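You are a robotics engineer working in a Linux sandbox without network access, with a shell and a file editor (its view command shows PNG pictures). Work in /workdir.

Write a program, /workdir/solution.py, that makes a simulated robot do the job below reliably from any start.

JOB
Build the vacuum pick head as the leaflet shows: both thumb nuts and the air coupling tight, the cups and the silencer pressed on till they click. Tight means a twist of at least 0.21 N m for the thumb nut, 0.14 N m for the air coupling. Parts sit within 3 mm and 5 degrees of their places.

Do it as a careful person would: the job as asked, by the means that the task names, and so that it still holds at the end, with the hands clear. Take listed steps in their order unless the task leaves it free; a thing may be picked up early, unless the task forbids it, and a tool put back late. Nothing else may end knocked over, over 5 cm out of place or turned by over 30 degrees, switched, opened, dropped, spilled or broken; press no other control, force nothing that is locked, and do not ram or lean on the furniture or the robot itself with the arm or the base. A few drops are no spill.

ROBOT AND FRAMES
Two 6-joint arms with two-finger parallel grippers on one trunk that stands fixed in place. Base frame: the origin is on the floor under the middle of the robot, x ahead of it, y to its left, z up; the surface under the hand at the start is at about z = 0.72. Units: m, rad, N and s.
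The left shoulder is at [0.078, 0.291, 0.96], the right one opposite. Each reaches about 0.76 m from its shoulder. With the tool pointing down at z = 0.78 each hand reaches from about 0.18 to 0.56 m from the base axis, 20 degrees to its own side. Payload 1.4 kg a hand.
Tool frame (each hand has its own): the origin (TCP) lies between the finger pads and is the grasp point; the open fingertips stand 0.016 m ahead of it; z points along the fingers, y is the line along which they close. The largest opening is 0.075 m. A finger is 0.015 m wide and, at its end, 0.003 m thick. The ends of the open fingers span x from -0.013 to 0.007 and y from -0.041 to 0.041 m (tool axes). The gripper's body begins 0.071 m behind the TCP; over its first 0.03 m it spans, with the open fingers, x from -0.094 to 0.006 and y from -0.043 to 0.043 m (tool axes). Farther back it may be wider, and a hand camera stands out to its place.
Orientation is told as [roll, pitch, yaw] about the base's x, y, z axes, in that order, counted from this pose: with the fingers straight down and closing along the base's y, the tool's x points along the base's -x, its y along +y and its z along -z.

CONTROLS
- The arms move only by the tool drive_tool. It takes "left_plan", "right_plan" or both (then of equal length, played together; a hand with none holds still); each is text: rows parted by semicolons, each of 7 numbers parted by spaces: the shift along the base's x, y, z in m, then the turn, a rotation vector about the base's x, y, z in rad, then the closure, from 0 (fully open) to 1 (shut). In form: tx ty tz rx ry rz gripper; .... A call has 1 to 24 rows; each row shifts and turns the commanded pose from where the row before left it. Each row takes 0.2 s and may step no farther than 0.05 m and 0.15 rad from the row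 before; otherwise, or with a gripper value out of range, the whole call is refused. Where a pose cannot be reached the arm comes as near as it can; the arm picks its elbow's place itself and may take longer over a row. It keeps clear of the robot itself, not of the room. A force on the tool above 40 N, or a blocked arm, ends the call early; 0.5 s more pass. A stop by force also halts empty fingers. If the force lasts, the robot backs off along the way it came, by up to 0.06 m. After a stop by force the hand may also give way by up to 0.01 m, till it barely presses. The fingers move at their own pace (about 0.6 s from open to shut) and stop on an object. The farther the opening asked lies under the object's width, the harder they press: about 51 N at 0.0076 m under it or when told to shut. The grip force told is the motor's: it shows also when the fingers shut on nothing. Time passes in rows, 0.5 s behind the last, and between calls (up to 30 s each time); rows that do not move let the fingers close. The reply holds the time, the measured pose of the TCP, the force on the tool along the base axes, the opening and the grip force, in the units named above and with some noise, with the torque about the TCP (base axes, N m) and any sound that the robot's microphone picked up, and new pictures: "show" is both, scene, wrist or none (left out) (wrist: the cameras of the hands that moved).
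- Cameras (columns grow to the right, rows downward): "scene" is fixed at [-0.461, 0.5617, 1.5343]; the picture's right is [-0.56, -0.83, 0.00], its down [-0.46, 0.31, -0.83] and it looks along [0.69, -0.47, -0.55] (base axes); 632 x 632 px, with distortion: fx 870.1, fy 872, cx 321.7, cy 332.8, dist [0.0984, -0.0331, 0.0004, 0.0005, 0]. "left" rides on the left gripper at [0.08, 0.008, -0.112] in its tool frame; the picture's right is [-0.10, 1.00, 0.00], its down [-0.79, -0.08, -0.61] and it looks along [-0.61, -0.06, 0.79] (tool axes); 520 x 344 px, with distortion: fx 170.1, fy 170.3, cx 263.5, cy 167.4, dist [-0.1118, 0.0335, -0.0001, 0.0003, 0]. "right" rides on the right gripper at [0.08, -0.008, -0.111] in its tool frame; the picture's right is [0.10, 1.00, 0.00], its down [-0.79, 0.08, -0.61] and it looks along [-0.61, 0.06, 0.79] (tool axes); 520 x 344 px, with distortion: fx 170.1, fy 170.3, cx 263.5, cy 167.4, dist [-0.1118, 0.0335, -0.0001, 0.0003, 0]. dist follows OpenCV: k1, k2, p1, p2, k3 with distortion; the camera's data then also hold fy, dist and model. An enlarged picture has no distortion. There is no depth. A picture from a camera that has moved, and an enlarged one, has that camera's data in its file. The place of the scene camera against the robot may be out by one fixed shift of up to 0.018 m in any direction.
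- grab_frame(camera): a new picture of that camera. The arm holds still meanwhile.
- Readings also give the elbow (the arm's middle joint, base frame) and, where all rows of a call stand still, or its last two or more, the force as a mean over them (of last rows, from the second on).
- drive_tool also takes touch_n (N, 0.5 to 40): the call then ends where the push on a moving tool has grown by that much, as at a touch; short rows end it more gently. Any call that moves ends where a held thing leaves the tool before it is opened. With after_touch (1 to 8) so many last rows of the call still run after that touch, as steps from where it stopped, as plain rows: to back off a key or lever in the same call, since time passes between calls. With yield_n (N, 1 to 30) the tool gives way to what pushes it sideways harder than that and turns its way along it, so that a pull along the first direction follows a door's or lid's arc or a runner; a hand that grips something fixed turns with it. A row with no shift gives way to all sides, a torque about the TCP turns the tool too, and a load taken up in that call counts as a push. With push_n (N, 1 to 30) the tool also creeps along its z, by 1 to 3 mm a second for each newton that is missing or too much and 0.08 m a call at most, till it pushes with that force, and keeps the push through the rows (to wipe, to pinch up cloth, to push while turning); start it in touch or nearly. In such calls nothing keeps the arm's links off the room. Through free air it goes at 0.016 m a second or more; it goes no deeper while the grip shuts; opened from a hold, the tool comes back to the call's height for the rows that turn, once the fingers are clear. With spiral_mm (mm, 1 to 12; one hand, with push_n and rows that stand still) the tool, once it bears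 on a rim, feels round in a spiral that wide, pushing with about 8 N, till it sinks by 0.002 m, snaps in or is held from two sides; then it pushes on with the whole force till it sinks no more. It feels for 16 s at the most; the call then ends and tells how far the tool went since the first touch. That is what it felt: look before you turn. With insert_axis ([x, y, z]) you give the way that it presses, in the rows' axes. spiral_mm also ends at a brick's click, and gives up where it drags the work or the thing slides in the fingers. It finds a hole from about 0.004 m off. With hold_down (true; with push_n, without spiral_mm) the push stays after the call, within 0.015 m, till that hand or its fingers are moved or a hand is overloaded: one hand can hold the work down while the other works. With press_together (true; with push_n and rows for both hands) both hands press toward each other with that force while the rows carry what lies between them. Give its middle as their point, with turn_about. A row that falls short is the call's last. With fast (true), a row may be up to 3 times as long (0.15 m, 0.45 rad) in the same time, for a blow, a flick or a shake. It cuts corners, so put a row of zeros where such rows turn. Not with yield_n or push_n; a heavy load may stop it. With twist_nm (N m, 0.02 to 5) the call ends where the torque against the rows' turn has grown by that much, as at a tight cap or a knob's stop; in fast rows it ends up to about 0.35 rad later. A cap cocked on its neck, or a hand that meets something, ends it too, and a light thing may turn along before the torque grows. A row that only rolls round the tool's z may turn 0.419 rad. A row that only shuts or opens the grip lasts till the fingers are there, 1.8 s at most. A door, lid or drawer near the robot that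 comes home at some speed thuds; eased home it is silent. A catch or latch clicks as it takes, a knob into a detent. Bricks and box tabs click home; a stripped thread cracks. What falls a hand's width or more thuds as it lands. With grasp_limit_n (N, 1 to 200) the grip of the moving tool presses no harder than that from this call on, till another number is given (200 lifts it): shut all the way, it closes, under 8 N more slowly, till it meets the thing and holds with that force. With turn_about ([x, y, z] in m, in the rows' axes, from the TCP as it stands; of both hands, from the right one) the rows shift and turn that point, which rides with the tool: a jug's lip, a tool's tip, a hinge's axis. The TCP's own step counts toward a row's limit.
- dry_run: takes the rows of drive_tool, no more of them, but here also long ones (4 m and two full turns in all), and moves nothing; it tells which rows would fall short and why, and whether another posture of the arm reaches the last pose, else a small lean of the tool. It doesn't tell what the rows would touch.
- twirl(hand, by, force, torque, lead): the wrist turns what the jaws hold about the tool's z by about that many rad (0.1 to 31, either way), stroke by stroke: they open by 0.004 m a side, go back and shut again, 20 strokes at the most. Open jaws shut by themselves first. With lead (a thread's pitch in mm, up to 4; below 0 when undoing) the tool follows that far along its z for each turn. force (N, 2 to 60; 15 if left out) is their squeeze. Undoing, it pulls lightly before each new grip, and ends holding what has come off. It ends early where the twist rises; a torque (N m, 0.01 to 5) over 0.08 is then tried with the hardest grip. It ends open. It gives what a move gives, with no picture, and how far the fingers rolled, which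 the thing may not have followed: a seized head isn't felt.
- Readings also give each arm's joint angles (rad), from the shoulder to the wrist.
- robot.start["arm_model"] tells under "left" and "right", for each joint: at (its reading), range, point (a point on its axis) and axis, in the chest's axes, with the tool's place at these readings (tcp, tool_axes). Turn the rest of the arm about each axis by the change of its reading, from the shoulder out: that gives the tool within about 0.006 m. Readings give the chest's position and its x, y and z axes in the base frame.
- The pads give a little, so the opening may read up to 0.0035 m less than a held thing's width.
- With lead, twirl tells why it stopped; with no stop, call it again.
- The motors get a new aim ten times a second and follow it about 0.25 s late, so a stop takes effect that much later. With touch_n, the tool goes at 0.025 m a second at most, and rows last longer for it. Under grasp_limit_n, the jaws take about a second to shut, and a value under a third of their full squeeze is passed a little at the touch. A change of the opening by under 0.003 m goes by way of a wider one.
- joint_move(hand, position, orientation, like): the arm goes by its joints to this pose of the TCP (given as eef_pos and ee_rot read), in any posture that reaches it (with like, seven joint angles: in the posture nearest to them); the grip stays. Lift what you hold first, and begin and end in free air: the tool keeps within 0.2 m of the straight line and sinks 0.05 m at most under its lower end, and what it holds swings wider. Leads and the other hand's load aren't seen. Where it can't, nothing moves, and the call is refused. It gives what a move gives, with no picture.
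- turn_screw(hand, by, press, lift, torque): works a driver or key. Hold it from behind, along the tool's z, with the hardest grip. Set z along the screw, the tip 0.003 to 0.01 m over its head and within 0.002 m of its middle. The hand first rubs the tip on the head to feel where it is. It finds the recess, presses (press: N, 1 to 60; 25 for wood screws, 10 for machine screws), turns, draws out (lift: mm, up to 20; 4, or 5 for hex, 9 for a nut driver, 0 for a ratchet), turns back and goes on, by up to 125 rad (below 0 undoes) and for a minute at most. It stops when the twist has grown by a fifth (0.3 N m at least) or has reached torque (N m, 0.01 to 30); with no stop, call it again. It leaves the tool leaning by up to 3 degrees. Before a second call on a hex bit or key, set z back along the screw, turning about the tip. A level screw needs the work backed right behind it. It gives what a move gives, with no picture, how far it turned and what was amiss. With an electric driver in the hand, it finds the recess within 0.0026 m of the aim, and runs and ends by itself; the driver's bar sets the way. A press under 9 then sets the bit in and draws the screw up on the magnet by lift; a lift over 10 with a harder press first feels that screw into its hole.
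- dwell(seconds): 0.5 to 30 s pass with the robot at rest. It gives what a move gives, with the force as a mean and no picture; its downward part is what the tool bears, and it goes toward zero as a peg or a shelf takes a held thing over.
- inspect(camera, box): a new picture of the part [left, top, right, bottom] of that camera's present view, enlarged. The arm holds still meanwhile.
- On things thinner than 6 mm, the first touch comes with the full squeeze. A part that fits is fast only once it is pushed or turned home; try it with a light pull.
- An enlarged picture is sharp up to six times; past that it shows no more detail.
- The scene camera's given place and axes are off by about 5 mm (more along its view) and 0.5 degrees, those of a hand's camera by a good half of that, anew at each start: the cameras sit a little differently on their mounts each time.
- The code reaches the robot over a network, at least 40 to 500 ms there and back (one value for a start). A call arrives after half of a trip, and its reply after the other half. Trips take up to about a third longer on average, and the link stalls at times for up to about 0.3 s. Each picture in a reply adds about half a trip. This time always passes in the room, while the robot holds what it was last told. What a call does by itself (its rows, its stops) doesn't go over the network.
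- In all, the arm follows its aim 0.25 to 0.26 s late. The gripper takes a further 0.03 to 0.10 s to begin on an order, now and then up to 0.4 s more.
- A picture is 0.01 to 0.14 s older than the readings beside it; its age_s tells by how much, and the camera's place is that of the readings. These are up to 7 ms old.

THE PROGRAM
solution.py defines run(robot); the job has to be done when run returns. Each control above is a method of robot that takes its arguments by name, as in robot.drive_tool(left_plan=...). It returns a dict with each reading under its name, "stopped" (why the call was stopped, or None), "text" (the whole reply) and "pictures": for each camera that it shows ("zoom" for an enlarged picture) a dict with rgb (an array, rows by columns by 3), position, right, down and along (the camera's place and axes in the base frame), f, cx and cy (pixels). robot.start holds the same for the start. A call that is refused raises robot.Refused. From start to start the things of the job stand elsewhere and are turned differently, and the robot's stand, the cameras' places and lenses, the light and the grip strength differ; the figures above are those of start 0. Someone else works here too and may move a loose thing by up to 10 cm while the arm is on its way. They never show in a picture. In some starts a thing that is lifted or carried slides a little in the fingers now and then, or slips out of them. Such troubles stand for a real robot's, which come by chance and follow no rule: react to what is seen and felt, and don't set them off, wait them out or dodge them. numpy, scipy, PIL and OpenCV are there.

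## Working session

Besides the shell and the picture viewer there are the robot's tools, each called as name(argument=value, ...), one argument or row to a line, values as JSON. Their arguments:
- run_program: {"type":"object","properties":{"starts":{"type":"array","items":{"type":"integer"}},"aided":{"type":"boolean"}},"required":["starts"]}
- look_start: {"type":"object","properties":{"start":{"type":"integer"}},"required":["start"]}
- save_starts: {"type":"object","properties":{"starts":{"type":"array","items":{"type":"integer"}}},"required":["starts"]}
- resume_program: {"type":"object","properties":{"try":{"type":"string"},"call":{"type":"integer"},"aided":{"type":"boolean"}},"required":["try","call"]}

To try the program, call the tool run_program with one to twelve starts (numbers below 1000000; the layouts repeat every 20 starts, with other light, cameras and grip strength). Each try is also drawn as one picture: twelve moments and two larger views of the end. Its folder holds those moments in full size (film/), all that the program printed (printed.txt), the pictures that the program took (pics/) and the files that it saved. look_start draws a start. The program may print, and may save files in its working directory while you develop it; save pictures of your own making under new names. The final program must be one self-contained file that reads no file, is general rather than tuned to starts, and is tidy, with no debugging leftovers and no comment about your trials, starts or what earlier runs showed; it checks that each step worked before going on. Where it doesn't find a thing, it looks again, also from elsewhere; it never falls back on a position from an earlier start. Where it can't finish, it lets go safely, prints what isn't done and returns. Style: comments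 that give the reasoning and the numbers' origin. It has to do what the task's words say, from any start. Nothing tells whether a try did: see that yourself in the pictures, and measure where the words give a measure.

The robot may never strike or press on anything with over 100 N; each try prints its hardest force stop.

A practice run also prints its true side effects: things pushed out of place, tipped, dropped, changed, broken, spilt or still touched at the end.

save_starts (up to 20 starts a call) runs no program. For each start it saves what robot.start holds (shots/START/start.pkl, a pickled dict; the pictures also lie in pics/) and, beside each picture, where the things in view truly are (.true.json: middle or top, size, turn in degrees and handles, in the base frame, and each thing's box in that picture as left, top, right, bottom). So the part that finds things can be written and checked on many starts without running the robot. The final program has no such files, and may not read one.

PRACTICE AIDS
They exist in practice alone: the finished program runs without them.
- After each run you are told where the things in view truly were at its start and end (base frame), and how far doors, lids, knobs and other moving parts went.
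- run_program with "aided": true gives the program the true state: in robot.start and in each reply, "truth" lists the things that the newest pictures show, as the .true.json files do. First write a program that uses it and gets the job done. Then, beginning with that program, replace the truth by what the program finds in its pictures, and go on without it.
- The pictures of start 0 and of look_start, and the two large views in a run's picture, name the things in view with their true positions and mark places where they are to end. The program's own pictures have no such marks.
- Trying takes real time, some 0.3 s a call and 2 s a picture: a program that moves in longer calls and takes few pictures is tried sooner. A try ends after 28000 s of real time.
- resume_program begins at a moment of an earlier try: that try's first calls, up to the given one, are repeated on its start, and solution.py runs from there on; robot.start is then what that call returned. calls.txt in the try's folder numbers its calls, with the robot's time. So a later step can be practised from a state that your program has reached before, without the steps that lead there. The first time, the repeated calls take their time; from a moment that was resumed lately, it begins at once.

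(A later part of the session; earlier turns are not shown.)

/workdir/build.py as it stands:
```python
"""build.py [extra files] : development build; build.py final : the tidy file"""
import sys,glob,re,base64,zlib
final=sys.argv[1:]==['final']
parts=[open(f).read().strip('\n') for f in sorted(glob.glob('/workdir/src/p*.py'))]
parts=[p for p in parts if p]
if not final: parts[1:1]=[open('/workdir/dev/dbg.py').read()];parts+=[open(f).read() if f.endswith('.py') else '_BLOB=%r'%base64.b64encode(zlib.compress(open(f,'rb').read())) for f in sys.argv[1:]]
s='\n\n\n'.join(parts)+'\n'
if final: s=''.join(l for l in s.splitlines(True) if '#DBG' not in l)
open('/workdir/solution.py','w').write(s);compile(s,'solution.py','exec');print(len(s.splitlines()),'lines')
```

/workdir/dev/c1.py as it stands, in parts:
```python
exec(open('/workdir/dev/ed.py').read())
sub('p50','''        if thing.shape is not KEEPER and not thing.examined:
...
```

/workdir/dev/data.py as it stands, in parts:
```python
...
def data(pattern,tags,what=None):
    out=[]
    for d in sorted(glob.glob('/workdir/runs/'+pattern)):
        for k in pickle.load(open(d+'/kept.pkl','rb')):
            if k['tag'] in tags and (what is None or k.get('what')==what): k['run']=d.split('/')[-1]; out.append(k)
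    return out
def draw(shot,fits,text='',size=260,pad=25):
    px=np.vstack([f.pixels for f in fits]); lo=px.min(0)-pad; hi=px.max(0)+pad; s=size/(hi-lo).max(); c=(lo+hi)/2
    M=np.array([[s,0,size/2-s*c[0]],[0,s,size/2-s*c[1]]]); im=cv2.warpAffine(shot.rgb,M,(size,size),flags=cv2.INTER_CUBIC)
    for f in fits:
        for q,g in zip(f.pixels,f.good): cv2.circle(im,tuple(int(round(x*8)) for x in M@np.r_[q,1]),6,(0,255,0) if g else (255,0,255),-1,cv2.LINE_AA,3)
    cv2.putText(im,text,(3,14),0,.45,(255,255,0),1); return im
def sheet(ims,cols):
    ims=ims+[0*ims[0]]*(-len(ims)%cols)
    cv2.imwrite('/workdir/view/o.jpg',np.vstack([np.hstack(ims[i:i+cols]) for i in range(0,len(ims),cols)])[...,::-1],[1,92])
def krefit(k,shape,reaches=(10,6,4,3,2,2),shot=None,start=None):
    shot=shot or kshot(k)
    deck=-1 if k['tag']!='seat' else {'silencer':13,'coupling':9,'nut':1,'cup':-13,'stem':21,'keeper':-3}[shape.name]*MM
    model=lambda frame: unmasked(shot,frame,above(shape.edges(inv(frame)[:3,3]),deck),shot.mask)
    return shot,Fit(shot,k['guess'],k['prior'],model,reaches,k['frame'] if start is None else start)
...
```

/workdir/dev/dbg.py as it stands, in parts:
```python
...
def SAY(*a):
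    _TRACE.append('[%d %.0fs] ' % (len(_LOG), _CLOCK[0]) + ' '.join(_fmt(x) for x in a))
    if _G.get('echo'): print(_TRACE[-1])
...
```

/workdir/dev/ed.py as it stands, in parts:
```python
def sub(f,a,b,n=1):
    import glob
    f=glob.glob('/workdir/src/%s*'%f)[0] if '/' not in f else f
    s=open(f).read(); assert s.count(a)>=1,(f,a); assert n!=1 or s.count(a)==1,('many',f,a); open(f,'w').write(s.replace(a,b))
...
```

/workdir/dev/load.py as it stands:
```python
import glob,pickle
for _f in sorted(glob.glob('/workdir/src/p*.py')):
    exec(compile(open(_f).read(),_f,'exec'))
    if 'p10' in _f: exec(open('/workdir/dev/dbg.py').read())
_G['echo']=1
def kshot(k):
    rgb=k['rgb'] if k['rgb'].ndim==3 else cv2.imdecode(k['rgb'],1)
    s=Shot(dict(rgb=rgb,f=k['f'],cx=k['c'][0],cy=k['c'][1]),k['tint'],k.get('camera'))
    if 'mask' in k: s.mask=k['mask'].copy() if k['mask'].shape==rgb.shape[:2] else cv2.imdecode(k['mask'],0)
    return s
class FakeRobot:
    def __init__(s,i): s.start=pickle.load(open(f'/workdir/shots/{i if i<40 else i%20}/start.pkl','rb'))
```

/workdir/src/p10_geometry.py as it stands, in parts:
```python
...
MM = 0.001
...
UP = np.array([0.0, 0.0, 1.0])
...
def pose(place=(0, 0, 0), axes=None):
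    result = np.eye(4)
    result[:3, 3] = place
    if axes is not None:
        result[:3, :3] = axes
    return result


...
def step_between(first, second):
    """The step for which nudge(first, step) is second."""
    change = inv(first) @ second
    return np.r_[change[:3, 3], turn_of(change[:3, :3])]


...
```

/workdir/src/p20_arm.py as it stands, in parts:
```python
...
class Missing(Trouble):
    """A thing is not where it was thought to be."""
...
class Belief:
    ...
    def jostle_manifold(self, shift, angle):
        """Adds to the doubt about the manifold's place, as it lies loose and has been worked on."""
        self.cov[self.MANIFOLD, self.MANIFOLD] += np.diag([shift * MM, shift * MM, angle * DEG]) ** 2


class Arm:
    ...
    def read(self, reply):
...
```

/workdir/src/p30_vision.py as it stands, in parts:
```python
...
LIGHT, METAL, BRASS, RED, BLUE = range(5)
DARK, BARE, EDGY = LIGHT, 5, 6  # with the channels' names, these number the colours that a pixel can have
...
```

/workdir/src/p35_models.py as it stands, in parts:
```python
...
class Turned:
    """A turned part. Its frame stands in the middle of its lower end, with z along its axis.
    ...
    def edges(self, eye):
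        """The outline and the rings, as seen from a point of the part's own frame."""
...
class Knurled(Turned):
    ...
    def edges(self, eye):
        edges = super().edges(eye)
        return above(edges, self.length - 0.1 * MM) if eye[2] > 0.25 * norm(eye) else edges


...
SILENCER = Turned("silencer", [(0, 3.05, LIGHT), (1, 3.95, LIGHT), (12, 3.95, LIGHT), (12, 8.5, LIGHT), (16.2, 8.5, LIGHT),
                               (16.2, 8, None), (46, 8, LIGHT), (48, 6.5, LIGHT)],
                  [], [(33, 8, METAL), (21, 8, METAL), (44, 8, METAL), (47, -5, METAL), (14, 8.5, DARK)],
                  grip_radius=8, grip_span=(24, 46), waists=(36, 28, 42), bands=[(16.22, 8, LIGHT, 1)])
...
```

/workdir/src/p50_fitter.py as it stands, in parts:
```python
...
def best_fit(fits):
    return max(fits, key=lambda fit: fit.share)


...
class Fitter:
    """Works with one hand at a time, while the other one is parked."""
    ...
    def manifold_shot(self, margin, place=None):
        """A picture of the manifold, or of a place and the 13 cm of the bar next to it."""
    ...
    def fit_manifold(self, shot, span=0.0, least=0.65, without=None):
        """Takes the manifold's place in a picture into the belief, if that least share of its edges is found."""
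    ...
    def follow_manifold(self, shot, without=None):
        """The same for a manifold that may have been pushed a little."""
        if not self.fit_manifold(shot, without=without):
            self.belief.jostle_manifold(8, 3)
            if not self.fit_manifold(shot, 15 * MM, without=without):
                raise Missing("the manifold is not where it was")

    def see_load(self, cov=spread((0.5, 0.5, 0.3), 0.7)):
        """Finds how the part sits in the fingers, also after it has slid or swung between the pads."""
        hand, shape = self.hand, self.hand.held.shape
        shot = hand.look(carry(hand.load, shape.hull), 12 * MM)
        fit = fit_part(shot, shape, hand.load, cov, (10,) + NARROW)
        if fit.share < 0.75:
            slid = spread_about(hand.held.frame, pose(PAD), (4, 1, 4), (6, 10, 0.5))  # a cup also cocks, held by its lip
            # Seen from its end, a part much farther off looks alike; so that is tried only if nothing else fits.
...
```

```bash
cd /workdir && cat src/p20*
```

```text
# ---------------------------------------------------------------- the arms

TABLE = 0.72  # the frame that all estimates share is tied to the table at this height
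JOINTS = [0, 1, 3, 4, 5, 6]  # the third of the seven readings belongs to no real joint
FULL_OPENING = 75 * MM
WRIST, WRIST_RADIUS = np.array([-44, 0, -166]) * MM, 45 * MM  # its middle in the tool's frame, and the room it takes
TRAVEL_HEIGHT = 0.875  # a held stem then passes 2 cm over the finished head

# How the true joints differ from the motors' readings, fitted to pictures of the manifold.
SAG = np.array([0, -2.6, 0.1, -6.5, -7.4, 0]) * DEG  # per metre of the hand's lever about the joint
HAND_WEIGHT_AT = np.array([-44, 0, -130]) * MM
BACKLASH = np.array([2.3, 0, 0, 0, 1.4, 0.65]) * 1e-3  # rad to either side
BACKLASH_TRAVEL = 0.003  # rad that the motor goes from the middle of the play to its end
STIFFNESS = np.array([80, 80, 80, 10, 10, 10])  # N m per rad that a command leads its joint


class Trouble(Exception):
    """A step that could not be done."""


class Missing(Trouble):
    """A thing is not where it was thought to be."""


class Linkage:
    """Kinematics of one arm, as its motors read it."""

    def __init__(self, start, side):
        model = start["arm_model"][side]
        chest = np.array(start["chest position"])
        self.zero = np.array(model["at"])[JOINTS]
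        self.points = np.array(model["point"])[JOINTS] + chest
        self.axes = unit(np.array(model["axis"])[JOINTS])
        self.low, self.high = np.array(model["range"])[JOINTS].T
        self.tool = pose(chest + model["tcp"], squared(np.transpose(model["tool_axes"])))
        self.foot = self.points[0]
        self.mirror = -np.sign(self.axes[0, 2])  # the right arm counts its swivels the other way

    def forward(self, joints):
        """The tool's pose, and the Jacobian of its shift and turn in base axes."""
        frame = np.eye(4)
        axes, points = np.empty((6, 3)), np.empty((6, 3))
        for i, angle in enumerate(joints - self.zero):
            axes[i], points[i] = frame[:3, :3] @ self.axes[i], carry(frame, self.points[i])
            spin = turn(self.axes[i] * angle)
            frame = frame @ pose(self.points[i] - spin @ self.points[i], spin)
        frame = frame @ self.tool
        return frame, np.vstack([np.cross(axes, frame[:3, 3] - points).T, axes.T])

    def inverse(self, target, joints=None):
        """The joint angles for a pose with the elbow up, or None if it is out of reach."""
        if joints is None:
            bearing = heading(target[:3, 3] - 0.2 * target[:3, 2] - self.foot)
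            roll = wrap(heading(target[:3, 1]) - 90 * DEG - bearing)
            joints = np.array([-self.mirror * bearing, 0.7, 1.4, 0.8, 1.57, self.mirror * roll])
        joints = joints.copy()
        for _ in range(20):
            frame, jacobian = self.forward(joints)
            miss = gap(frame, target)
            if np.abs(miss).max() < 1e-6:
                return joints
            change = jacobian.T @ np.linalg.solve(jacobian @ jacobian.T + 1e-6 * np.eye(6), miss)
            joints += change * min(1, 0.4 / np.abs(change).max())
            joints[2] = max(joints[2], 0.3)  # the elbow is straight at 0.24 rad
        return None

    def slack(self, joints):
        """How far (rad) the posture is from a joint's stop or from a stretched elbow."""
        return min((joints - self.low).min(), (self.high - joints).min(), (joints[2] - 0.45) / 2)


class Belief:
    """A Kalman filter over what is unknown about both arms and the manifold's place.

    Each arm has 15 numbers: six joint offsets, the shift of its foot, and a small rest of the
    tool's pose that is forgotten as the arm moves. The last three are the manifold's x, y and yaw.
    """

    ARM = np.r_[np.array([1.5, 0.4, 0.6, 2, 3.5, 3]) * DEG, np.array([8, 4, 3]) * MM, [0.5 * MM] * 3, [0.15 * DEG] * 3]
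    MANIFOLD = slice(30, 33)

    def __init__(self):
        self.mean = np.zeros(33)
        self.mean[[1, 16]] = -1.1 * DEG  # the shoulder always hangs that much beside its reading
        self.cov = np.diag(np.r_[self.ARM, self.ARM, 1, 1, 1] ** 2)

    def fade(self, part, keep, deviations):
        """Keeps that share of some numbers and makes up the rest with fresh doubt."""
        self.mean[part] *= keep
        self.cov[part] *= keep
        self.cov[:, part] *= keep
        self.cov[part, part] += np.diag(np.square(deviations)) * (1 - keep ** 2)

    def update(self, effect, expected, step, information):
        """Takes in a fitted pose: effect maps the state to it, expected was its covariance before."""
        shared = self.cov @ effect.T
        self.mean += shared @ np.linalg.solve(expected, step)
        self.cov -= shared @ information @ np.linalg.solve(np.eye(6) + expected @ information, shared.T)
        self.cov = (self.cov + self.cov.T) / 2

    @property
    def manifold(self):
        x, y, yaw = self.mean[self.MANIFOLD]
        return flat_pose(x, y, TABLE + MANIFOLD_HEIGHT, yaw)

    def place_manifold(self, frame, shift, angle):
        """Starts afresh on the manifold's place, with that doubt in mm and degrees."""
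        self.fade(self.MANIFOLD, 0, [shift * MM, shift * MM, angle * DEG])
        self.mean[self.MANIFOLD] = frame[0, 3], frame[1, 3], heading(frame[:3, 0])

    def jostle_manifold(self, shift, angle):
        """Adds to the doubt about the manifold's place, as it lies loose and has been worked on."""
        self.cov[self.MANIFOLD, self.MANIFOLD] += np.diag([shift * MM, shift * MM, angle * DEG]) ** 2


class Arm:
    """Moves one hand by its true pose, which is the reading corrected by the belief."""

    def __init__(self, robot, side, belief):
        self.robot, self.side, self.belief = robot, side, belief
        self.sign = 1 if side == "left" else -1
        self.part = slice(0, 15) if side == "left" else slice(15, 30)
        self.linkage = Linkage(robot.start, side)
        self.joints = np.array(robot.start[side + "_joint angles"])[JOINTS]
        self.play = np.zeros(6)  # where each joint is in its backlash, -1 to 1
        self.lead = np.zeros(6)  # by how much the command leads each joint
        self.told_opening = FULL_OPENING
        self.settled = True
        self.heard = ""
        self.read(robot.start)
        self.command = self.joints.copy()

    def read(self, reply):
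        value = lambda name: reply[f"{self.side}_{name}"]
        told = pose(value("eef_pos"), Rotation.from_euler("xyz", value("ee_rot")).as_matrix() @ DOWN)
        # The pose is told with more digits than the joint angles.
        rounded = np.array(value("joint angles"))[JOINTS]
        joints = self.linkage.inverse(told, rounded)
        joints = rounded if joints is None else joints
        moved = joints - self.joints
        self.joints = joints
        self.play = np.clip(self.play + moved / BACKLASH_TRAVEL, -1, 1)
        self.opening = value("gripper_width")
        self.force = np.array(reply.get(f"{self.side}_mean force", value("force")))  #DBG
        self.twist = value("moment")[2]
        self.heard += str(reply.get("heard", ""))
        way = np.abs(moved).sum()
        first = self.part.start
        self.belief.fade(slice(first + 9, first + 15), math.exp(-way / 0.6), Belief.ARM[9:])
        self.belief.fade(slice(first, first + 6), 1 - 1e-4 * min(way, 1), Belief.ARM[:6])

    def true_pose(self, joints, errors=None, play=0):
        errors = self.belief.mean[self.part] if errors is None else errors
        frame, jacobian = self.linkage.forward(joints)
        lever = jacobian[2] + np.cross(jacobian[3:].T, frame[:3, :3] @ HAND_WEIGHT_AT)[:, 2]
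        frame = self.linkage.forward(joints + errors[:6] + SAG * lever - BACKLASH * play)[0]
        return nudge(shifted(frame, errors[6:9]), errors[9:])

    @property
    def pose(self):
        return self.true_pose(self.joints, play=self.play)

    def joints_for(self, target, guess=None, play=0):
        """The readings at which the tool truly has this pose, or None."""
        joints = self.linkage.inverse(target, guess) if guess is None else guess
        for _ in range(3):
            if joints is None:
                return None
            joints = self.linkage.inverse(self.linkage.forward(joints)[0] @ inv(self.true_pose(joints, play=play)) @ target, joints)
        return joints

    def slack_at(self, target):
        # The wrist lies 0.17 m behind the tool's origin; a quick test spares most hopeless searches.
        joints = None if self.distance(carry(target, -0.17 * UP)) > 0.54 else self.joints_for(target)
        return -math.inf if joints is None else self.linkage.slack(joints)

    def reach(self, target, guess=None, play=0):
        joints = self.joints_for(target, guess, play)
        if joints is None or self.linkage.slack(joints) < -0.08:
            raise Trouble(f"the {self.side} hand cannot reach {target[:3, 3].round(3)}")
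        return joints

    def nearby(self, target):
        """The readings for a pose so near that the backlash stays as it is."""
        return self.reach(target, self.joints, self.play)

    def wrist(self, target):
        """The middle of the wrist and of the motor that stands out from it, with the tool at this pose."""
        middle = carry(target, WRIST)
        outward = unit(np.cross(target[:3, 2], np.cross(UP, toward(self.bearing(middle)))))
        return middle + np.array([[0], [35], [70]]) * MM * outward

    def bearing(self, point):
        return heading(point - self.linkage.foot)

    def distance(self, points):
        return norm((points - self.linkage.foot)[..., :2], axis=-1)

    def call(self, name, **arguments):
        reply = getattr(self.robot, name)(**arguments)
        LOG(self, name, arguments, reply)  #DBG
        return reply

    def drive(self, path, opening=None, still=0, **options):
        """Commands the joints through the postures, and then stands for so many rows.

        Returns whether a limit on the twist among the options has ended the move.
        """
        corners = [self.command] + list(path)
        path = corners[:1] + [joints for a, b in zip(corners, corners[1:]) for joints in self.between(a, b, 0.048)]
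        path += corners[-1:] * still
        self.told_opening = self.told_opening if opening is None else opening
        frames = [self.linkage.forward(joints)[0] for joints in path]
        rows = [" ".join(f"{v:.6f}" for v in (*gap(a, b), 1 - self.told_opening / FULL_OPENING))
                for a, b in zip(frames, frames[1:])]
        for first in range(0, len(rows), 24):  # the most rows that a call takes
            reply = self.call("drive_tool", **{self.side + "_plan": ";".join(rows[first:first + 24])}, **options)
            self.command, self.settled = path[:first + 25][-1], False
            self.read(reply)
            if reply["stopped"] or "out of reach" in reply["text"]:
                self.command = self.joints.copy()  # the robot goes on from where it has got to
                if "twist_nm" in options and any(word in str(reply["stopped"]) for word in ("twist", "torque")):
                    return True
                if reply["stopped"] or first + 24 < len(rows):
                    raise Trouble(f"the {self.side} hand was stopped: {reply['stopped'] or 'out of reach'}")
        return False

    def between(self, first, last, stride):
        """Postures from one to another whose rows keep within the stride and the limit on turns.

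        A nearly straight elbow has to move far for a short step, and shakes the arm unless it goes slowly.
        """
        count = 1 + int(5 * abs(last[2] - first[2]) / max(min(first[2], last[2]), 0.3))
        while True:
            path = np.linspace(first, last, count + 1)
            frames = [self.linkage.forward(joints)[0] for joints in path]
            steps = np.array([gap(a, b) for a, b in zip(frames, frames[1:])])
            excess = max(norm(steps[:, :3], axis=1).max() / stride, norm(steps[:, 3:], axis=1).max() / 0.135)
            if excess <= 1:
                return list(path[1:])
            count = max(count + 1, int(count * excess))

    def route(self, targets, stride):
        """Postures along straight lines through true poses; the joints share out the turning."""
        path, joints, place = [], self.joints, self.pose[:3, 3]
        for target in targets:
            leg = self.between(joints, self.reach(target), stride)
            for count, posture in enumerate(leg, 1):
                frame = self.true_pose(posture)
                frame[:3, 3] = place + (target[:3, 3] - place) * count / len(leg)
                straight = self.joints_for(frame, posture)
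                if straight is not None and self.linkage.slack(straight) > 0:
                    posture = straight
                path += self.between(joints, posture, stride * 1.1)
                joints = posture
            place = target[:3, 3]
        return path

    def move(self, *targets, stride=0.04, **options):
        """Goes through the poses; the arm comes to rest some millimetres off the last."""
        path = np.array(self.route(targets, stride))
        path += (self.command - self.joints) * np.linspace(1, 0, len(path) + 1)[1:, None]
        self.drive(path, **options)
        self.lead = 0.7 * (self.command - self.joints)

    def correct(self, target, stride=0.01, **options):
        """A short step to the pose, with the command leading by what the joints have trailed so far.

        Every move ends with a fresh scatter of about 0.6 mm, so the lead is a running mean.
        """
        self.drive(self.between(self.command, self.nearby(target) + self.lead, stride), **options)
        self.lead += 0.45 * (self.command - self.joints - self.lead)

    def line_up(self, target, tolerance, **options):
        """Corrects until the tool is that near to the vertical through the pose, four times at most."""
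        for _ in range(4):
            self.correct(target, **options)
            if norm(gap(self.pose, target)[:2]) < tolerance:
                return

    def effort(self, force, point):
        """The lead of the joints' commands with which the hand presses down on a point with that force."""
        jacobian = self.linkage.forward(self.joints)[1]
        return -force * jacobian.T @ np.r_[UP, np.cross(point - self.pose[:3, 3], UP)] / STIFFNESS

    def relax(self, force=0):
        """Takes the command back to where the arm is, so that it presses down with only that force."""
        self.lead = np.zeros(6)
        self.drive(self.between(self.command, self.joints + self.effort(force, self.pose[:3, 3]), 0.025))

    def grip(self, opening, **options):
        self.drive([], opening=opening, still=2, **options)

    def eased(self, target):
        """The pose, leant outward as far as it takes to reach it."""
        across = np.cross(toward(self.bearing(target[:3, 3])), UP)
        for lean in np.arange(0, 40, 3) * DEG:
            leant = pose(target[:3, 3], turn(across * lean) @ target[:3, :3])
            if self.slack_at(leant) > 0.03:
                return leant
        return target

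    def travel(self, target, **options):
        """Goes up, across and down to a pose."""
        height = max(TRAVEL_HEIGHT, target[2, 3])
        corners = [self.eased(shifted(end, UP * (min(height, end[2, 3] + 0.13) - end[2, 3])))
                   for end in (self.pose, target) if end[2, 3] < height - 0.01]
        self.move(*corners, target, **options)

    def park(self):
        """Gets out of the other arm's way, high over the near corner of the table."""
        home = pose((0.22, 0.4 * self.sign, 0.95), DOWN)
        if norm(gap(self.pose, home)[:3]) > 0.05:
            self.travel(home)

    def settle(self):
        """Lets the arm come to rest, so that the readings fit the next picture. Stretched out, it swings longer."""
        for _ in range(4):
            if not self.settled:
                before = self.pose
                self.read(self.call("dwell", seconds=0.5))
                self.settled = norm(gap(before, self.pose)[:3]) < 2 * MM
```

```bash
cd /workdir && cat > dev/n47.py <<'E'
exec(open('/workdir/dev/data.py').read())
ims=[]
for k in data('046_start99',('load','seat'),'silencer'):
    shot,f=krefit(k,SILENCER,(2,2))
    ims.append(draw(shot,[f],'%s %d %.2f'%(k['tag'],k['n'],f.share),420,50))
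sheet(ims,4)
E
python3 dev/n47.py
```

```text
(no output)
```

View /workdir/view/o.jpg

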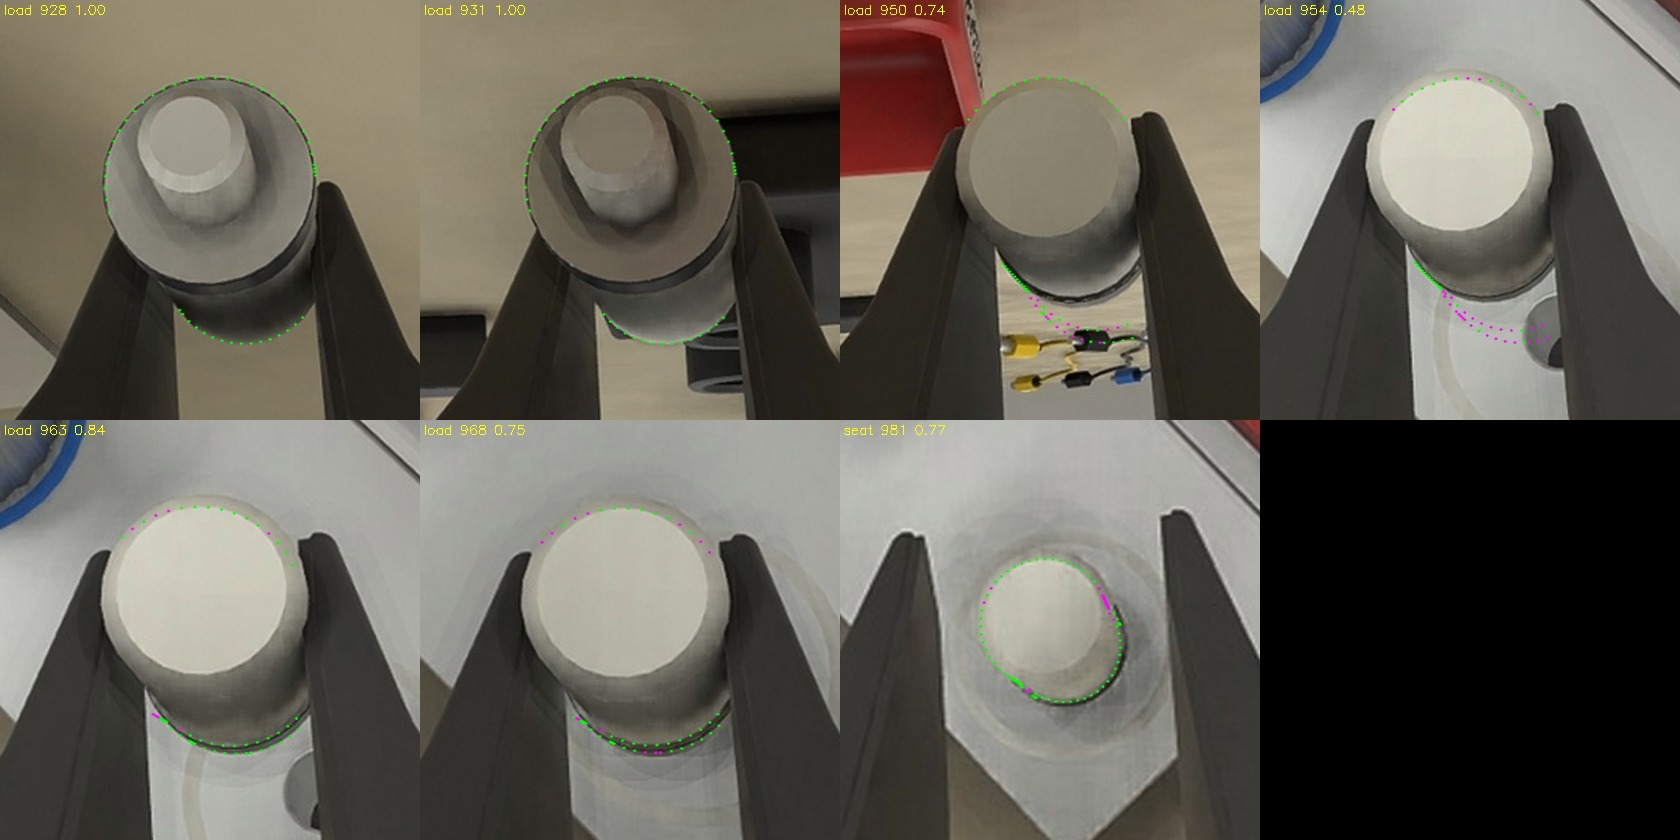

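```bash
cd /workdir && cat > dev/n48.py <<'E'
exec(open('/workdir/dev/data.py').read())
def mk(rings):
    return Turned("silencer", [(0, 3.05, LIGHT), (1, 3.95, LIGHT), (12, 3.95, LIGHT), (12, 8.5, LIGHT), (16.2, 8.5, LIGHT),
                               (16.2, 8, None), (46, 8, LIGHT), (48, 6.5, LIGHT)],
                  rings, SILENCER.paint, grip_radius=8, grip_span=(24, 46), waists=(36, 28, 42), bands=[(16.22, 8, LIGHT, 1)])
V=[mk([]),mk([(48,6.3,LIGHT,0)]),mk([(48,6.4,LIGHT,0)]),mk([(48,6.5,LIGHT,0)])]
for tag in ('seat','load','part'):
    D=data('04[2346]_*',(tag,),'silencer'); R=[]
    for k in D:
        shot=kshot(k); row=[]
        for S in V:
            if tag=='seat':
                f=best_fit([krefit(k,S,shot=shot,start=k['guess']@pose(UP*h*MM))[1] for h in (0,3,6,9,12)])
            else: f=krefit(k,S,shot=shot,start=k['guess'] if tag=='load' else None)[1]
            row+=[f.share,step_between(k['guess'],f.frame)[2]*1e3]
        R.append(row)
        if tag=='seat' or min(row[::2])<.7: print(tag,k['run'],k['n'],np.round(row,2))
    R=np.array(R); print(tag,len(R),'mean',R.mean(0).round(2),'sd',R.std(0).round(2),'min',R.min(0).round(2))
E
python3 dev/n48.py
```

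```text
seat 042_start40 793 [0.87 0.28 0.86 0.67 0.88 0.45 0.87 0.21]
seat 042_start41 874 [0.95 0.22 0.94 0.37 0.93 0.31 0.92 0.24]
seat 042_start42 854 [0.78 0.19 0.75 0.76 0.76 0.52 0.78 0.28]
seat 042_start43 856 [0.75 0.38 0.78 0.78 0.78 0.49 0.77 0.15]
seat 042_start46 994 [0.77 0.39 0.75 0.46 0.73 0.36 0.73 0.26]
seat 042_start47 905 [ 0.74 -0.34  0.65 -0.32  0.65 -0.23  0.65 -0.32]
seat 042_start49 926 [0.97 0.29 0.96 0.51 0.95 0.46 0.94 0.38]
seat 042_start50 918 [0.91 0.09 0.88 0.57 0.9  0.36 0.91 0.05]
seat 042_start51 1047 [ 0.84  0.07  0.88  0.33  0.88  0.14  0.88 -0.03]
seat 042_start52 1028 [0.96 0.37 0.9  0.76 0.92 0.57 0.93 0.3 ]
seat 042_start54 1090 [ 0.67 -0.26  0.65 -0.07  0.62 -0.11  0.66 -0.16]
seat 042_start58 898 [ 0.84 -0.82  0.79 -0.15  0.82 -0.38  0.85 -0.76]
seat 043_start60 848 [0.92 0.66 0.9  0.8  0.91 0.5  0.91 0.1 ]
seat 043_start61 876 [0.98 0.23 0.96 0.41 0.93 0.34 0.92 0.28]
seat 043_start62 854 [0.81 0.89 0.82 1.13 0.83 0.84 0.83 0.48]
seat 043_start63 880 [0.71 1.   0.78 0.97 0.78 0.7  0.76 0.26]
seat 043_start64 899 [ 0.9   0.06  0.91  0.29  0.91  0.12  0.89 -0.06]
seat 043_start65 839 [0.86 0.71 0.8  0.96 0.81 0.72 0.8  0.41]
seat 043_start66 912 [0.75 0.48 0.76 0.57 0.76 0.46 0.76 0.34]
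seat 043_start67 918 [0.96 0.29 0.93 0.47 0.93 0.3  0.94 0.15]
seat 043_start70 911 [0.92 0.35 0.85 0.69 0.87 0.46 0.87 0.05]
seat 043_start71 1147 [0.08 8.96 0.09 0.36 0.08 0.8  0.08 0.83]
seat 043_start71 1234 [ 0.08  9.33  0.08  4.93  0.08 -0.43  0.09  7.28]
seat 043_start71 1334 [0.13 7.09 0.08 5.22 0.09 7.12 0.08 8.37]
seat 043_start71 1438 [ 0.12  8.47  0.09 -0.12  0.09  8.47  0.09  8.47]
seat 043_start71 1524 [ 0.09  9.5   0.07  9.57  0.1  -5.82  0.09 -5.22]
seat 044_start72 981 [0.9  0.71 0.9  0.96 0.89 0.82 0.9  0.59]
seat 044_start73 881 [ 0.89 -0.83  0.88 -0.57  0.9  -0.7   0.91 -0.89]
seat 044_start74 862 [0.8  0.27 0.78 0.43 0.8  0.29 0.78 0.18]
seat 044_start75 945 [0.91 0.23 0.89 0.76 0.89 0.64 0.89 0.42]
seat 044_start76 877 [ 0.81  0.47  0.85  0.7   0.86  0.42  0.85 -0.  ]
seat 044_start77 909 [ 0.83 -0.02  0.86  0.21  0.84  0.1   0.86 -0.07]
seat 044_start78 844 [0.81 0.28 0.83 0.9  0.84 0.72 0.83 0.08]
seat 044_start79 1029 [ 0.43 -1.81  0.45 -3.47  0.43 -7.78  0.47 -9.44]
seat 044_start79 1039 [ 0.21 -0.7   0.25 -0.85  0.25  5.04  0.26  5.01]
seat 044_start79 1154 [0.91 2.56 0.81 2.36 0.84 1.69 0.85 0.42]
seat 044_start86 980 [0.87 0.14 0.84 0.17 0.83 0.1  0.82 0.05]
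seat 044_start88 903 [0.93 0.44 0.9  0.73 0.91 0.6  0.92 0.32]
seat 044_start89 907 [0.9  0.26 0.89 0.49 0.9  0.44 0.9  0.37]
seat 044_start91 1084 [0.99 0.13 0.98 0.22 0.98 0.13 0.98 0.04]
seat 046_start83 1019 [0.8  0.36 0.83 0.9  0.85 0.67 0.82 0.26]
seat 046_start85 952 [0.93 0.31 0.92 0.66 0.93 0.5  0.93 0.26]
seat 046_start87 935 [ 0.75 -0.14  0.71 -0.    0.74 -0.09  0.72 -0.19]
seat 046_start90 951 [0.91 0.28 0.86 0.74 0.88 0.51 0.88 0.25]
seat 046_start93 981 [ 0.82 -0.35  0.75 -0.02  0.75 -0.14  0.77 -0.3 ]
seat 046_start94 864 [ 0.9  -0.33  0.89 -0.09  0.88 -0.2   0.89 -0.33]
seat 046_start95 870 [0.88 0.49 0.9  0.87 0.9  0.74 0.89 0.55]
seat 046_start96 850 [ 0.89 -0.05  0.9   0.37  0.91  0.19  0.91 -0.11]
seat 046_start97 885 [ 0.88 -0.19  0.87  0.04  0.87 -0.04  0.86 -0.14]
seat 046_start98 867 [ 0.8  -0.75  0.77 -0.3   0.78 -0.34  0.78 -0.68]
seat 046_start99 981 [  0.82 -13.71   0.89   1.58   0.91   0.89   0.95   0.03]
seat 51 mean [0.76 0.72 0.75 0.76 0.76 0.44 0.76 0.37] sd [0.25 3.31 0.25 1.72 0.25 2.19 0.25 2.56] min [  0.08 -13.71   0.07  -3.47   0.08  -7.78   0.08  -9.44]
load 044_start79 1005 [ 0.87 -0.09  0.5   0.07  0.5   0.06  0.86 -0.45]
load 044_start79 1013 [ 1.   -0.14  0.59 -0.14  0.58 -0.14  0.59 -0.14]
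load 044_start79 1137 [ 0.65 -0.04  0.62  0.07  0.76 -0.01  0.77 -0.55]
load 044_start79 1141 [ 0.64 -0.04  0.47  0.05  0.65  0.12  0.66 -0.13]
load 046_start99 950 [0.61 3.56 0.6  1.94 0.69 1.37 0.71 0.64]
load 046_start99 954 [ 0.47 -0.1   0.58  0.12  0.59  0.12  0.64  0.11]
load 046_start99 963 [ 0.56 -1.57  0.66  0.91  0.68  0.04  0.66 -0.73]
load 046_start99 968 [ 0.76 -0.08  0.64 -0.05  0.63 -0.08  0.59 -0.06]
load 101 mean [ 0.86  0.03  0.84  0.25  0.86  0.15  0.86 -0.03] sd [0.08 0.45 0.09 0.44 0.08 0.31 0.07 0.27] min [ 0.47 -1.57  0.47 -0.61  0.5  -0.78  0.59 -0.91]
part 042_start41 851 [0.69 1.69 0.7  1.82 0.71 1.76 0.71 1.65]
part 042_start43 829 [0.73 1.71 0.64 1.76 0.69 2.12 0.7  1.94]
part 042_start46 967 [0.59 1.36 0.58 1.55 0.61 1.54 0.6  1.33]
part 042_start47 874 [0.64 1.42 0.65 1.93 0.64 1.75 0.65 1.42]
part 042_start51 1024 [0.65 1.61 0.69 1.86 0.69 1.78 0.67 1.65]
part 042_start54 1063 [ 0.57 -0.25  0.61 -0.11  0.6  -0.12  0.58 -0.3 ]
part 043_start63 853 [0.73 2.07 0.69 2.67 0.72 2.83 0.72 2.43]
part 043_start66 889 [0.69 1.35 0.74 1.61 0.74 1.59 0.75 1.44]
part 043_start67 892 [0.73 0.98 0.7  1.22 0.73 1.26 0.7  1.1 ]
part 044_start72 958 [0.68 1.14 0.64 1.38 0.65 1.42 0.63 1.25]
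part 044_start73 858 [0.73 0.62 0.67 0.96 0.71 0.95 0.73 0.69]
part 044_start74 838 [ 0.63 -0.57  0.59 -0.41  0.57 -0.28  0.57 -0.29]
part 044_start75 921 [0.67 0.64 0.71 0.88 0.7  0.72 0.7  0.43]
part 044_start76 852 [0.77 0.26 0.68 0.44 0.75 0.87 0.74 0.6 ]
part 044_start78 821 [0.67 1.23 0.72 2.34 0.72 2.18 0.73 1.77]
part 044_start86 956 [0.59 1.27 0.64 1.62 0.64 1.51 0.64 1.35]
part 044_start89 877 [ 0.69 -1.    0.68 -0.82  0.68 -0.87  0.69 -0.98]
part 046_start83 992 [0.76 1.47 0.68 1.52 0.74 2.29 0.75 1.99]
part 046_start87 911 [0.65 1.22 0.58 1.35 0.61 1.4  0.62 1.32]
part 046_start96 824 [0.75 0.22 0.66 0.32 0.73 0.62 0.73 0.58]
part 51 mean [0.73 0.7  0.72 1.06 0.74 1.02 0.74 0.75] sd [0.06 0.98 0.06 1.1  0.06 1.1  0.07 1.06] min [ 0.57 -1.66  0.58 -1.52  0.57 -1.62  0.57 -1.78]
```

```bash
cd /workdir && cp -r src dev/src_v42 && cat dev/ed.py && python3 - <<'E'
exec(open('dev/ed.py').read())
sub('p35','''                  [], [(33, 8, METAL), (21, 8, METAL), (44, 8, METAL), (47, -5, METAL), (14, 8.5, DARK)],''',
 '''                  [(48, 6.5, LIGHT, 0)], [(33, 8, METAL), (21, 8, METAL), (44, 8, METAL), (47, -5, METAL), (14, 8.5, DARK)],''')
sub('p50','''        """The same for a manifold that may have been pushed a little."""
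        if not self.fit_manifold(shot, without=without):
            self.belief.jostle_manifold(8, 3)
            if not self.fit_manifold(shot, 15 * MM, without=without):
                raise Missing("the manifold is not where it was")
''','''        """The same for a manifold that may have been pushed a little.

        A wrong fit finds up to 0.4 of the edges. A right one may find little more from near, where the
        stems' and the keeper's play of half a millimetre shows; a wider view then decides.
        """
        if self.fit_manifold(shot, without=without):
            return
        self.belief.jostle_manifold(8, 3)
        if not (self.fit_manifold(shot, 15 * MM, 0.55, without)
                or self.fit_manifold(self.manifold_shot(20 * MM), 25 * MM, without=without)):
            raise Missing("the manifold is not where it was")
        shot.camera = self.hand.camera
''')
E
cat > dev/e28.py <<'E'
# harness: every 3rd follow_manifold is forced through the wide view
_fm = Fitter.fit_manifold; _cnt = [0]
_follow = Fitter.follow_manifold
def _f(self, shot, without=None):
    _cnt[0] += 1
    if _cnt[0] % 3 == 0:
        Fitter.fit_manifold = lambda s, sh, span=0.0, least=0.65, without=None: _fm(s, sh, span, 1.1 if sh is shot else least, without)
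        SAY("forced wide")
    try: return _follow(self, shot, without)
    finally: Fitter.fit_manifold = _fm
Fitter.follow_manifold = _f
E
python3 build.py dev/e28.py
```

```text
def sub(f,a,b,n=1):
    import glob
    f=glob.glob('/workdir/src/%s*'%f)[0] if '/' not in f else f
    s=open(f).read(); assert s.count(a)>=1,(f,a); assert n!=1 or s.count(a)==1,('many',f,a); open(f,'w').write(s.replace(a,b))
def between(f,a,b,new):
    import glob
    f=glob.glob('/workdir/src/%s*'%f)[0] if '/' not in f else f
    s=open(f).read(); i=s.index(a); j=s.index(b,i) if b else len(s); open(f,'w').write(s[:i]+new+s[j:])
2437 lines
```

run_program(
  starts=[84,99],
)

```text
start 84: the program ran to its end; ended at 1518 s after 854 calls; force stops 0; side effects: none; picture: runs/047_start84/film.png
truly, at the start (base frame, m): vacuum manifold middle [0.474, -0.081, 0.749], turned -68.0 degrees; brass stem middle [0.412, 0.28, 0.759], turned -122.0 degrees; brass stem middle [0.385, 0.238, 0.759], turned -122.0 degrees; brass stem middle [0.454, 0.254, 0.759], turned -122.0 degrees; brass stem middle [0.428, 0.211, 0.759], turned -122.0 degrees; brass stem middle [0.497, 0.227, 0.759], turned -122.0 degrees; brass stem middle [0.47, 0.185, 0.759], turned -122.0 degrees; keeper plate middle [0.334, -0.059, 0.74], turned -93.0 degrees; suction cup middle [0.324, -0.287, 0.744], turned -98.0 degrees; suction cup middle [0.317, -0.336, 0.744], turned -98.0 degrees; suction cup middle [0.373, -0.294, 0.744], turned -98.0 degrees; suction cup middle [0.367, -0.343, 0.744], turned -98.0 degrees; suction cup middle [0.423, -0.3, 0.744], turned -98.0 degrees; suction cup middle [0.416, -0.35, 0.744], turned -98.0 degrees; thumb nut middle [0.472, -0.307, 0.739], turned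 -98.0 degrees; thumb nut middle [0.466, -0.357, 0.739], turned -98.0 degrees
truly, at the end (base frame, m): vacuum manifold middle [0.474, -0.08, 0.749], turned -68.0 degrees; brass stem middle [0.516, -0.115, 0.761], turned -164.0 degrees; brass stem middle [0.528, -0.145, 0.761], turned -155.0 degrees; brass stem middle [0.492, -0.056, 0.761], turned -157.0 degrees; brass stem middle [0.504, -0.086, 0.761], turned -152.0 degrees; brass stem middle [0.469, 0.004, 0.761], turned 119.0 degrees; brass stem middle [0.48, -0.026, 0.761], turned -146.0 degrees; keeper plate middle [0.498, -0.071, 0.762], turned -69.0 degrees; suction cup middle [0.48, -0.026, 0.792], turned 13.0 degrees; suction cup middle [0.469, 0.004, 0.792], turned 48.0 degrees; suction cup middle [0.504, -0.086, 0.792], turned -153.0 degrees; suction cup middle [0.492, -0.056, 0.792], turned 21.0 degrees; suction cup middle [0.516, -0.115, 0.792], turned -165.0 degrees; suction cup middle [0.528, -0.145, 0.792], turned -70.0 degrees; thumb nut middle [0.545, -0.188, 0.773], turned -120.0 degrees; thumb nut middle [0.452, 0.047, 0.773], turned -86.0 degrees
The pick head is built.

start 99: the program ran to its end; ended at 1631 s after 956 calls; force stops 0; side effects: none; picture: runs/047_start99/film.png
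truly, at the start (base frame, m): vacuum manifold middle [0.522, 0.06, 0.749], turned -91.0 degrees; brass stem middle [0.445, 0.307, 0.759], turned -87.0 degrees; brass stem middle [0.447, 0.257, 0.759], turned -87.0 degrees; brass stem middle [0.494, 0.31, 0.759], turned -87.0 degrees; brass stem middle [0.463, 0.151, 0.729], turned -105.0 degrees; brass stem middle [0.544, 0.313, 0.759], turned -87.0 degrees; brass stem middle [0.547, 0.263, 0.759], turned -87.0 degrees; keeper plate middle [0.36, 0.109, 0.74], turned -98.0 degrees; suction cup middle [0.329, -0.213, 0.744], turned -114.0 degrees; suction cup middle [0.308, -0.259, 0.744], turned -114.0 degrees; suction cup middle [0.374, -0.233, 0.744], turned -114.0 degrees; suction cup middle [0.354, -0.279, 0.744], turned -114.0 degrees; suction cup middle [0.42, -0.253, 0.744], turned -114.0 degrees; suction cup middle [0.394, -0.285, 0.744], turned -153.0 degrees; thumb nut middle [0.466, -0.274, 0.739], turned -114.0 degrees; thumb nut middle [0.445, -0.319, 0.739], turned -114.0 degrees
truly, at the end (base frame, m): vacuum manifold middle [0.521, 0.061, 0.749], turned -92.0 degrees; brass stem middle [0.544, -0.02, 0.761], turned -123.0 degrees; brass stem middle [0.545, 0.012, 0.761], turned -112.0 degrees; brass stem middle [0.546, 0.044, 0.761], turned -117.0 degrees; brass stem middle [0.549, 0.14, 0.761], turned 6.0 degrees; brass stem middle [0.547, 0.076, 0.761], turned -114.0 degrees; brass stem middle [0.548, 0.108, 0.761], turned -106.0 degrees; keeper plate middle [0.546, 0.061, 0.762], turned -92.0 degrees; suction cup middle [0.549, 0.14, 0.792], turned -69.0 degrees; suction cup middle [0.546, 0.044, 0.792], turned -127.0 degrees; suction cup middle [0.548, 0.108, 0.792], turned -85.0 degrees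; suction cup middle [0.547, 0.076, 0.792], turned -78.0 degrees; suction cup middle [0.545, 0.012, 0.792], turned -67.0 degrees; suction cup middle [0.544, -0.02, 0.792], turned -84.0 degrees; thumb nut middle [0.542, -0.066, 0.773], turned -128.0 degrees; thumb nut middle [0.551, 0.186, 0.773], turned -57.0 degrees
Not yet: the silencer at +32 mm along the manifold stands 5 mm too high.
The pick head is built.
```

```bash
cd /workdir; for s in 84 99; do grep -A4 "forced" runs/047_start$s/trace.txt | grep -E "man .* 0.0[23] |seat|TROUBLE" | cut -c1-120; done; tail -32 runs/047_start99/trace.txt | cut -c1-200
```

```text
[142 194s] man 238/1.00 0.03 [-0.4  1.3 -0.3 -0.1  0.1  0. ] 
[186 247s] man 352/1.00 0.03 [ 0.138 -0.082  0.106 -0.021  0.086 -0.006] 
[186 247s] seat 96/0.95 stem [ 0.04  -0.029 -0.232 -0.15   0.713  0.   ] 
[228 298s] man 397/1.00 0.03 [ 0.146 -0.524 -0.188 -0.085 -0.005 -0.232] 
[267 344s] man 631/1.00 0.03 [-0.453 -0.075  0.439  0.096 -0.083  0.081] 
[267 344s] seat 68/0.87 stem [-0.265 -0.084 -0.016  0.111 -0.045 -0.   ] 
[312 404s] man 472/0.97 0.03 [-0.022 -0.381 -0.372 -0.047  0.13   0.041] 
[429 710s] man 696/0.97 0.03 [ 1.   1.1 -1.4 -0.2 -0.2 -0.3] 
[567 1050s] man 419/0.93 0.03 [-1.3  0.7  0.1  0.3  0.3 -0.1] 
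[607 1098s] man 474/0.94 0.03 [-0.642 -0.03   0.271  0.053  0.16  -0.006] 
[607 1098s] seat 145/0.92 cup [-0.029 -0.334 -0.121 -0.089 -0.452 -0.   ] 
[650 1153s] man 524/0.95 0.03 [ 0.397 -0.52  -0.856 -0.075 -0.07  -0.089] 
[690 1197s] man 982/0.97 0.03 [-0.451  0.097 -0.223 -0.025  0.092  0.079] 
[690 1197s] seat 152/0.93 cup [-0.008  0.124  0.139 -0.636 -0.16  -0.   ] 
[735 1253s] man 682/0.98 0.03 [-0.881  0.249  0.059  0.148  0.111  0.269] 
[835 1491s] man 991/0.97 0.03 [-0.9  0.7 -0.5 -0.3 -0.1  0.1] 
[154 242s] man 457/1.00 0.03 [-0.161 -0.126 -0.395 -0.081  0.04  -0.126] 
[192 285s] man 578/1.00 0.03 [ 1.4 -0.7  0.2 -0.1 -0.1 -0.2] 
[192 285s] seat 100/0.99 stem [-0.051 -0.047  0.27  -0.27   0.182 -0.   ] 
[234 332s] man 751/1.00 0.03 [-1.1  0.4 -0.3  0.   0.   0. ] 
[295 405s] man 373/0.98 0.03 [ 0.229 -0.062  0.216  0.04   0.049 -0.021] 
[295 405s] seat 66/0.81 stem [-0.047 -0.367  0.458  0.259 -0.094 -0.   ] 
[329 446s] man 285/0.99 0.03 [-0.113 -0.361 -0.158  0.158 -0.077  0.018] 
[329 446s] seat 200/1.00 keeper [-0.69  -0.549 -0.898  0.287  0.06   0.12 ] 
[478 776s] man 364/0.91 0.03 [-0.795  0.566 -0.379  0.071 -0.041  0.089] 
[478 776s] seat 101/0.97 nut [ 0.  -0.1  1.1  0.1  0.4  0. ] 
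[619 1107s] man 194/0.89 0.03 [-0.1  1.2  0.9  0.1  0.3 -0.8] 
[619 1107s] seat 102/0.98 nut [ 0.174  0.041  0.29  -0.31   0.505 -0.   ] 
[667 1172s] man 641/0.97 0.03 [ 0.8 -3.5 -2.6 -0.3 -0.1 -0.2] 
[708 1220s] man 636/0.96 0.03 [ 0.042  0.134  0.007 -0.051  0.012 -0.048] 
[708 1220s] seat 175/0.94 cup [-0.105 -0.023  0.195 -0.281 -0.311 -0.   ] 
[751 1273s] man 484/0.93 0.03 [-0.1  1.2  0.3  0.1 -0.   0. ] 
[793 1320s] man 441/0.92 0.03 [-0.066 -0.117  0.515  0.05  -0.01  -0.01 ] 
[793 1320s] seat 169/0.97 cup [-0.11  -0.132  0.248 -0.232  0.125 -0.   ] 
[891 1540s] man 1087/0.97 0.03 [-0.462  0.557  0.687 -0.065  0.082 -0.031] 
[891 1540s] seat 89/0.91 coupling [ 0.12   0.05   0.225  0.114 -0.272 -0.   ] 
[952 1623s] man 1376/0.96 0.03 [ 0.084 -0.537 -0.314 -0.417 -0.02   0.017] 
[952 1623s] seat 144/0.91 silencer [-0.224  0.222  0.593  0.022 -0.095  0.   ] 
[891 1540s] man 1087/0.97 0.03 [-0.462  0.557  0.687 -0.065  0.082 -0.031] 
[891 1540s] seat 89/0.91 coupling [ 0.12   0.05   0.225  0.114 -0.272 -0.   ] 
[891 1540s] DONE the coupling at -32 mm along the manifold 0.23 []
[891 1540s] plan the silencer at +32 mm along the manifold left 23.29 [0.644 0.27  0.73 ] [ 1.  -0.1 -0.2] 351.58 lean 32.00 14.00 36.00 roll 0.00
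[894 1546s] part 96/0.76 silencer [-0.6 -0.4 -2.6 -1.7 -0.3  0. ] PIC
[897 1549s] grip [-1.1  0.8 -2.3]
[902 1554s] load 52/1.00 silencer [ 1.5  0.7 -0.2  0.9 -2.1  0. ] 
[905 1562s] load 50/0.98 silencer [ 0.004 -0.17  -0.215 -0.118 -0.3    0.   ] 
[909 1566s] set down [-0.045  0.477  0.889  0.237 -0.025  0.095]
[912 1569s] plan the silencer at +32 mm along the manifold left 11.81 [0.364 0.404 0.728] [ 0.2 -1.   0. ] 101.90 lean 46.00 14.00 36.00 roll 0.00
[916 1579s] part 153/0.86 silencer [-0.5 -0.8  1.2  1.2  0.2  0.7] PIC
[916 1579s]    upended 0.73
[919 1582s] grip [ 1.2  0.2 -0.3]
[924 1587s] load 58/0.68 silencer [-0.3 -1.  -0.2 -1.2  1.  -0. ] PIC
[928 1596s] load 69/0.81 silencer [ 0.645  0.316  0.11   0.413 -0.786  0.   ] 
[929 1596s] man 514/0.84 0.00 [ 1.  -1.   0.   0.1 -0.1 -0.1] 
[934 1601s] in 0 (0.0 0.0 0.0|0.0) (0.3 0.0 3.3|-0.1) (0.1 0.1 -2.2|0.0) (-1.2 0.0 -8.9|0.0)
[936 1604s] REPLY left None heard: snap
[936 1604s] pressed 4 [-0.6 -0.3 -1.5  0.4  0.3 -0.2] snap
[941 1608s] man 508/0.85 0.00 [ 0.  -0.2  1.   0.   0.1 -0. ] 
[941 1608s] seat 103/0.77 silencer [ 0.5 -0.3  5.   0.1  0.5  0. ] 
[941 1608s] TROUBLE the silencer at +32 mm along the manifold stands 5 mm too high
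[948 1618s] man 1191/0.94 0.03 [-0.9  2.6 -0.1  0.1 -0.1 -0. ] 
[951 1623s] forced wide
[951 1623s] man 829/0.93 0.00 [ 0.028 -0.05  -0.257 -0.226 -0.02  -0.004] 
[951 1623s] man 835/0.92 0.01 [ 0.025 -0.032 -0.268 -0.218 -0.013 -0.006] 
[952 1623s] man 1376/0.96 0.03 [ 0.084 -0.537 -0.314 -0.417 -0.02   0.017] 
[952 1623s] seat 144/0.91 silencer [-0.224  0.222  0.593  0.022 -0.095  0.   ] 
[953 1623s] man 839/0.96 0.00 [-0.054  0.488  0.125  0.034 -0.001 -0.011] 
[953 1623s] seat 148/0.93 silencer [-0.118  0.087  0.418  0.076 -0.004  0.   ] 
[953 1623s] DONE the silencer at +32 mm along the manifold 0.42 []
[956 1631s] cpu 113.99
```

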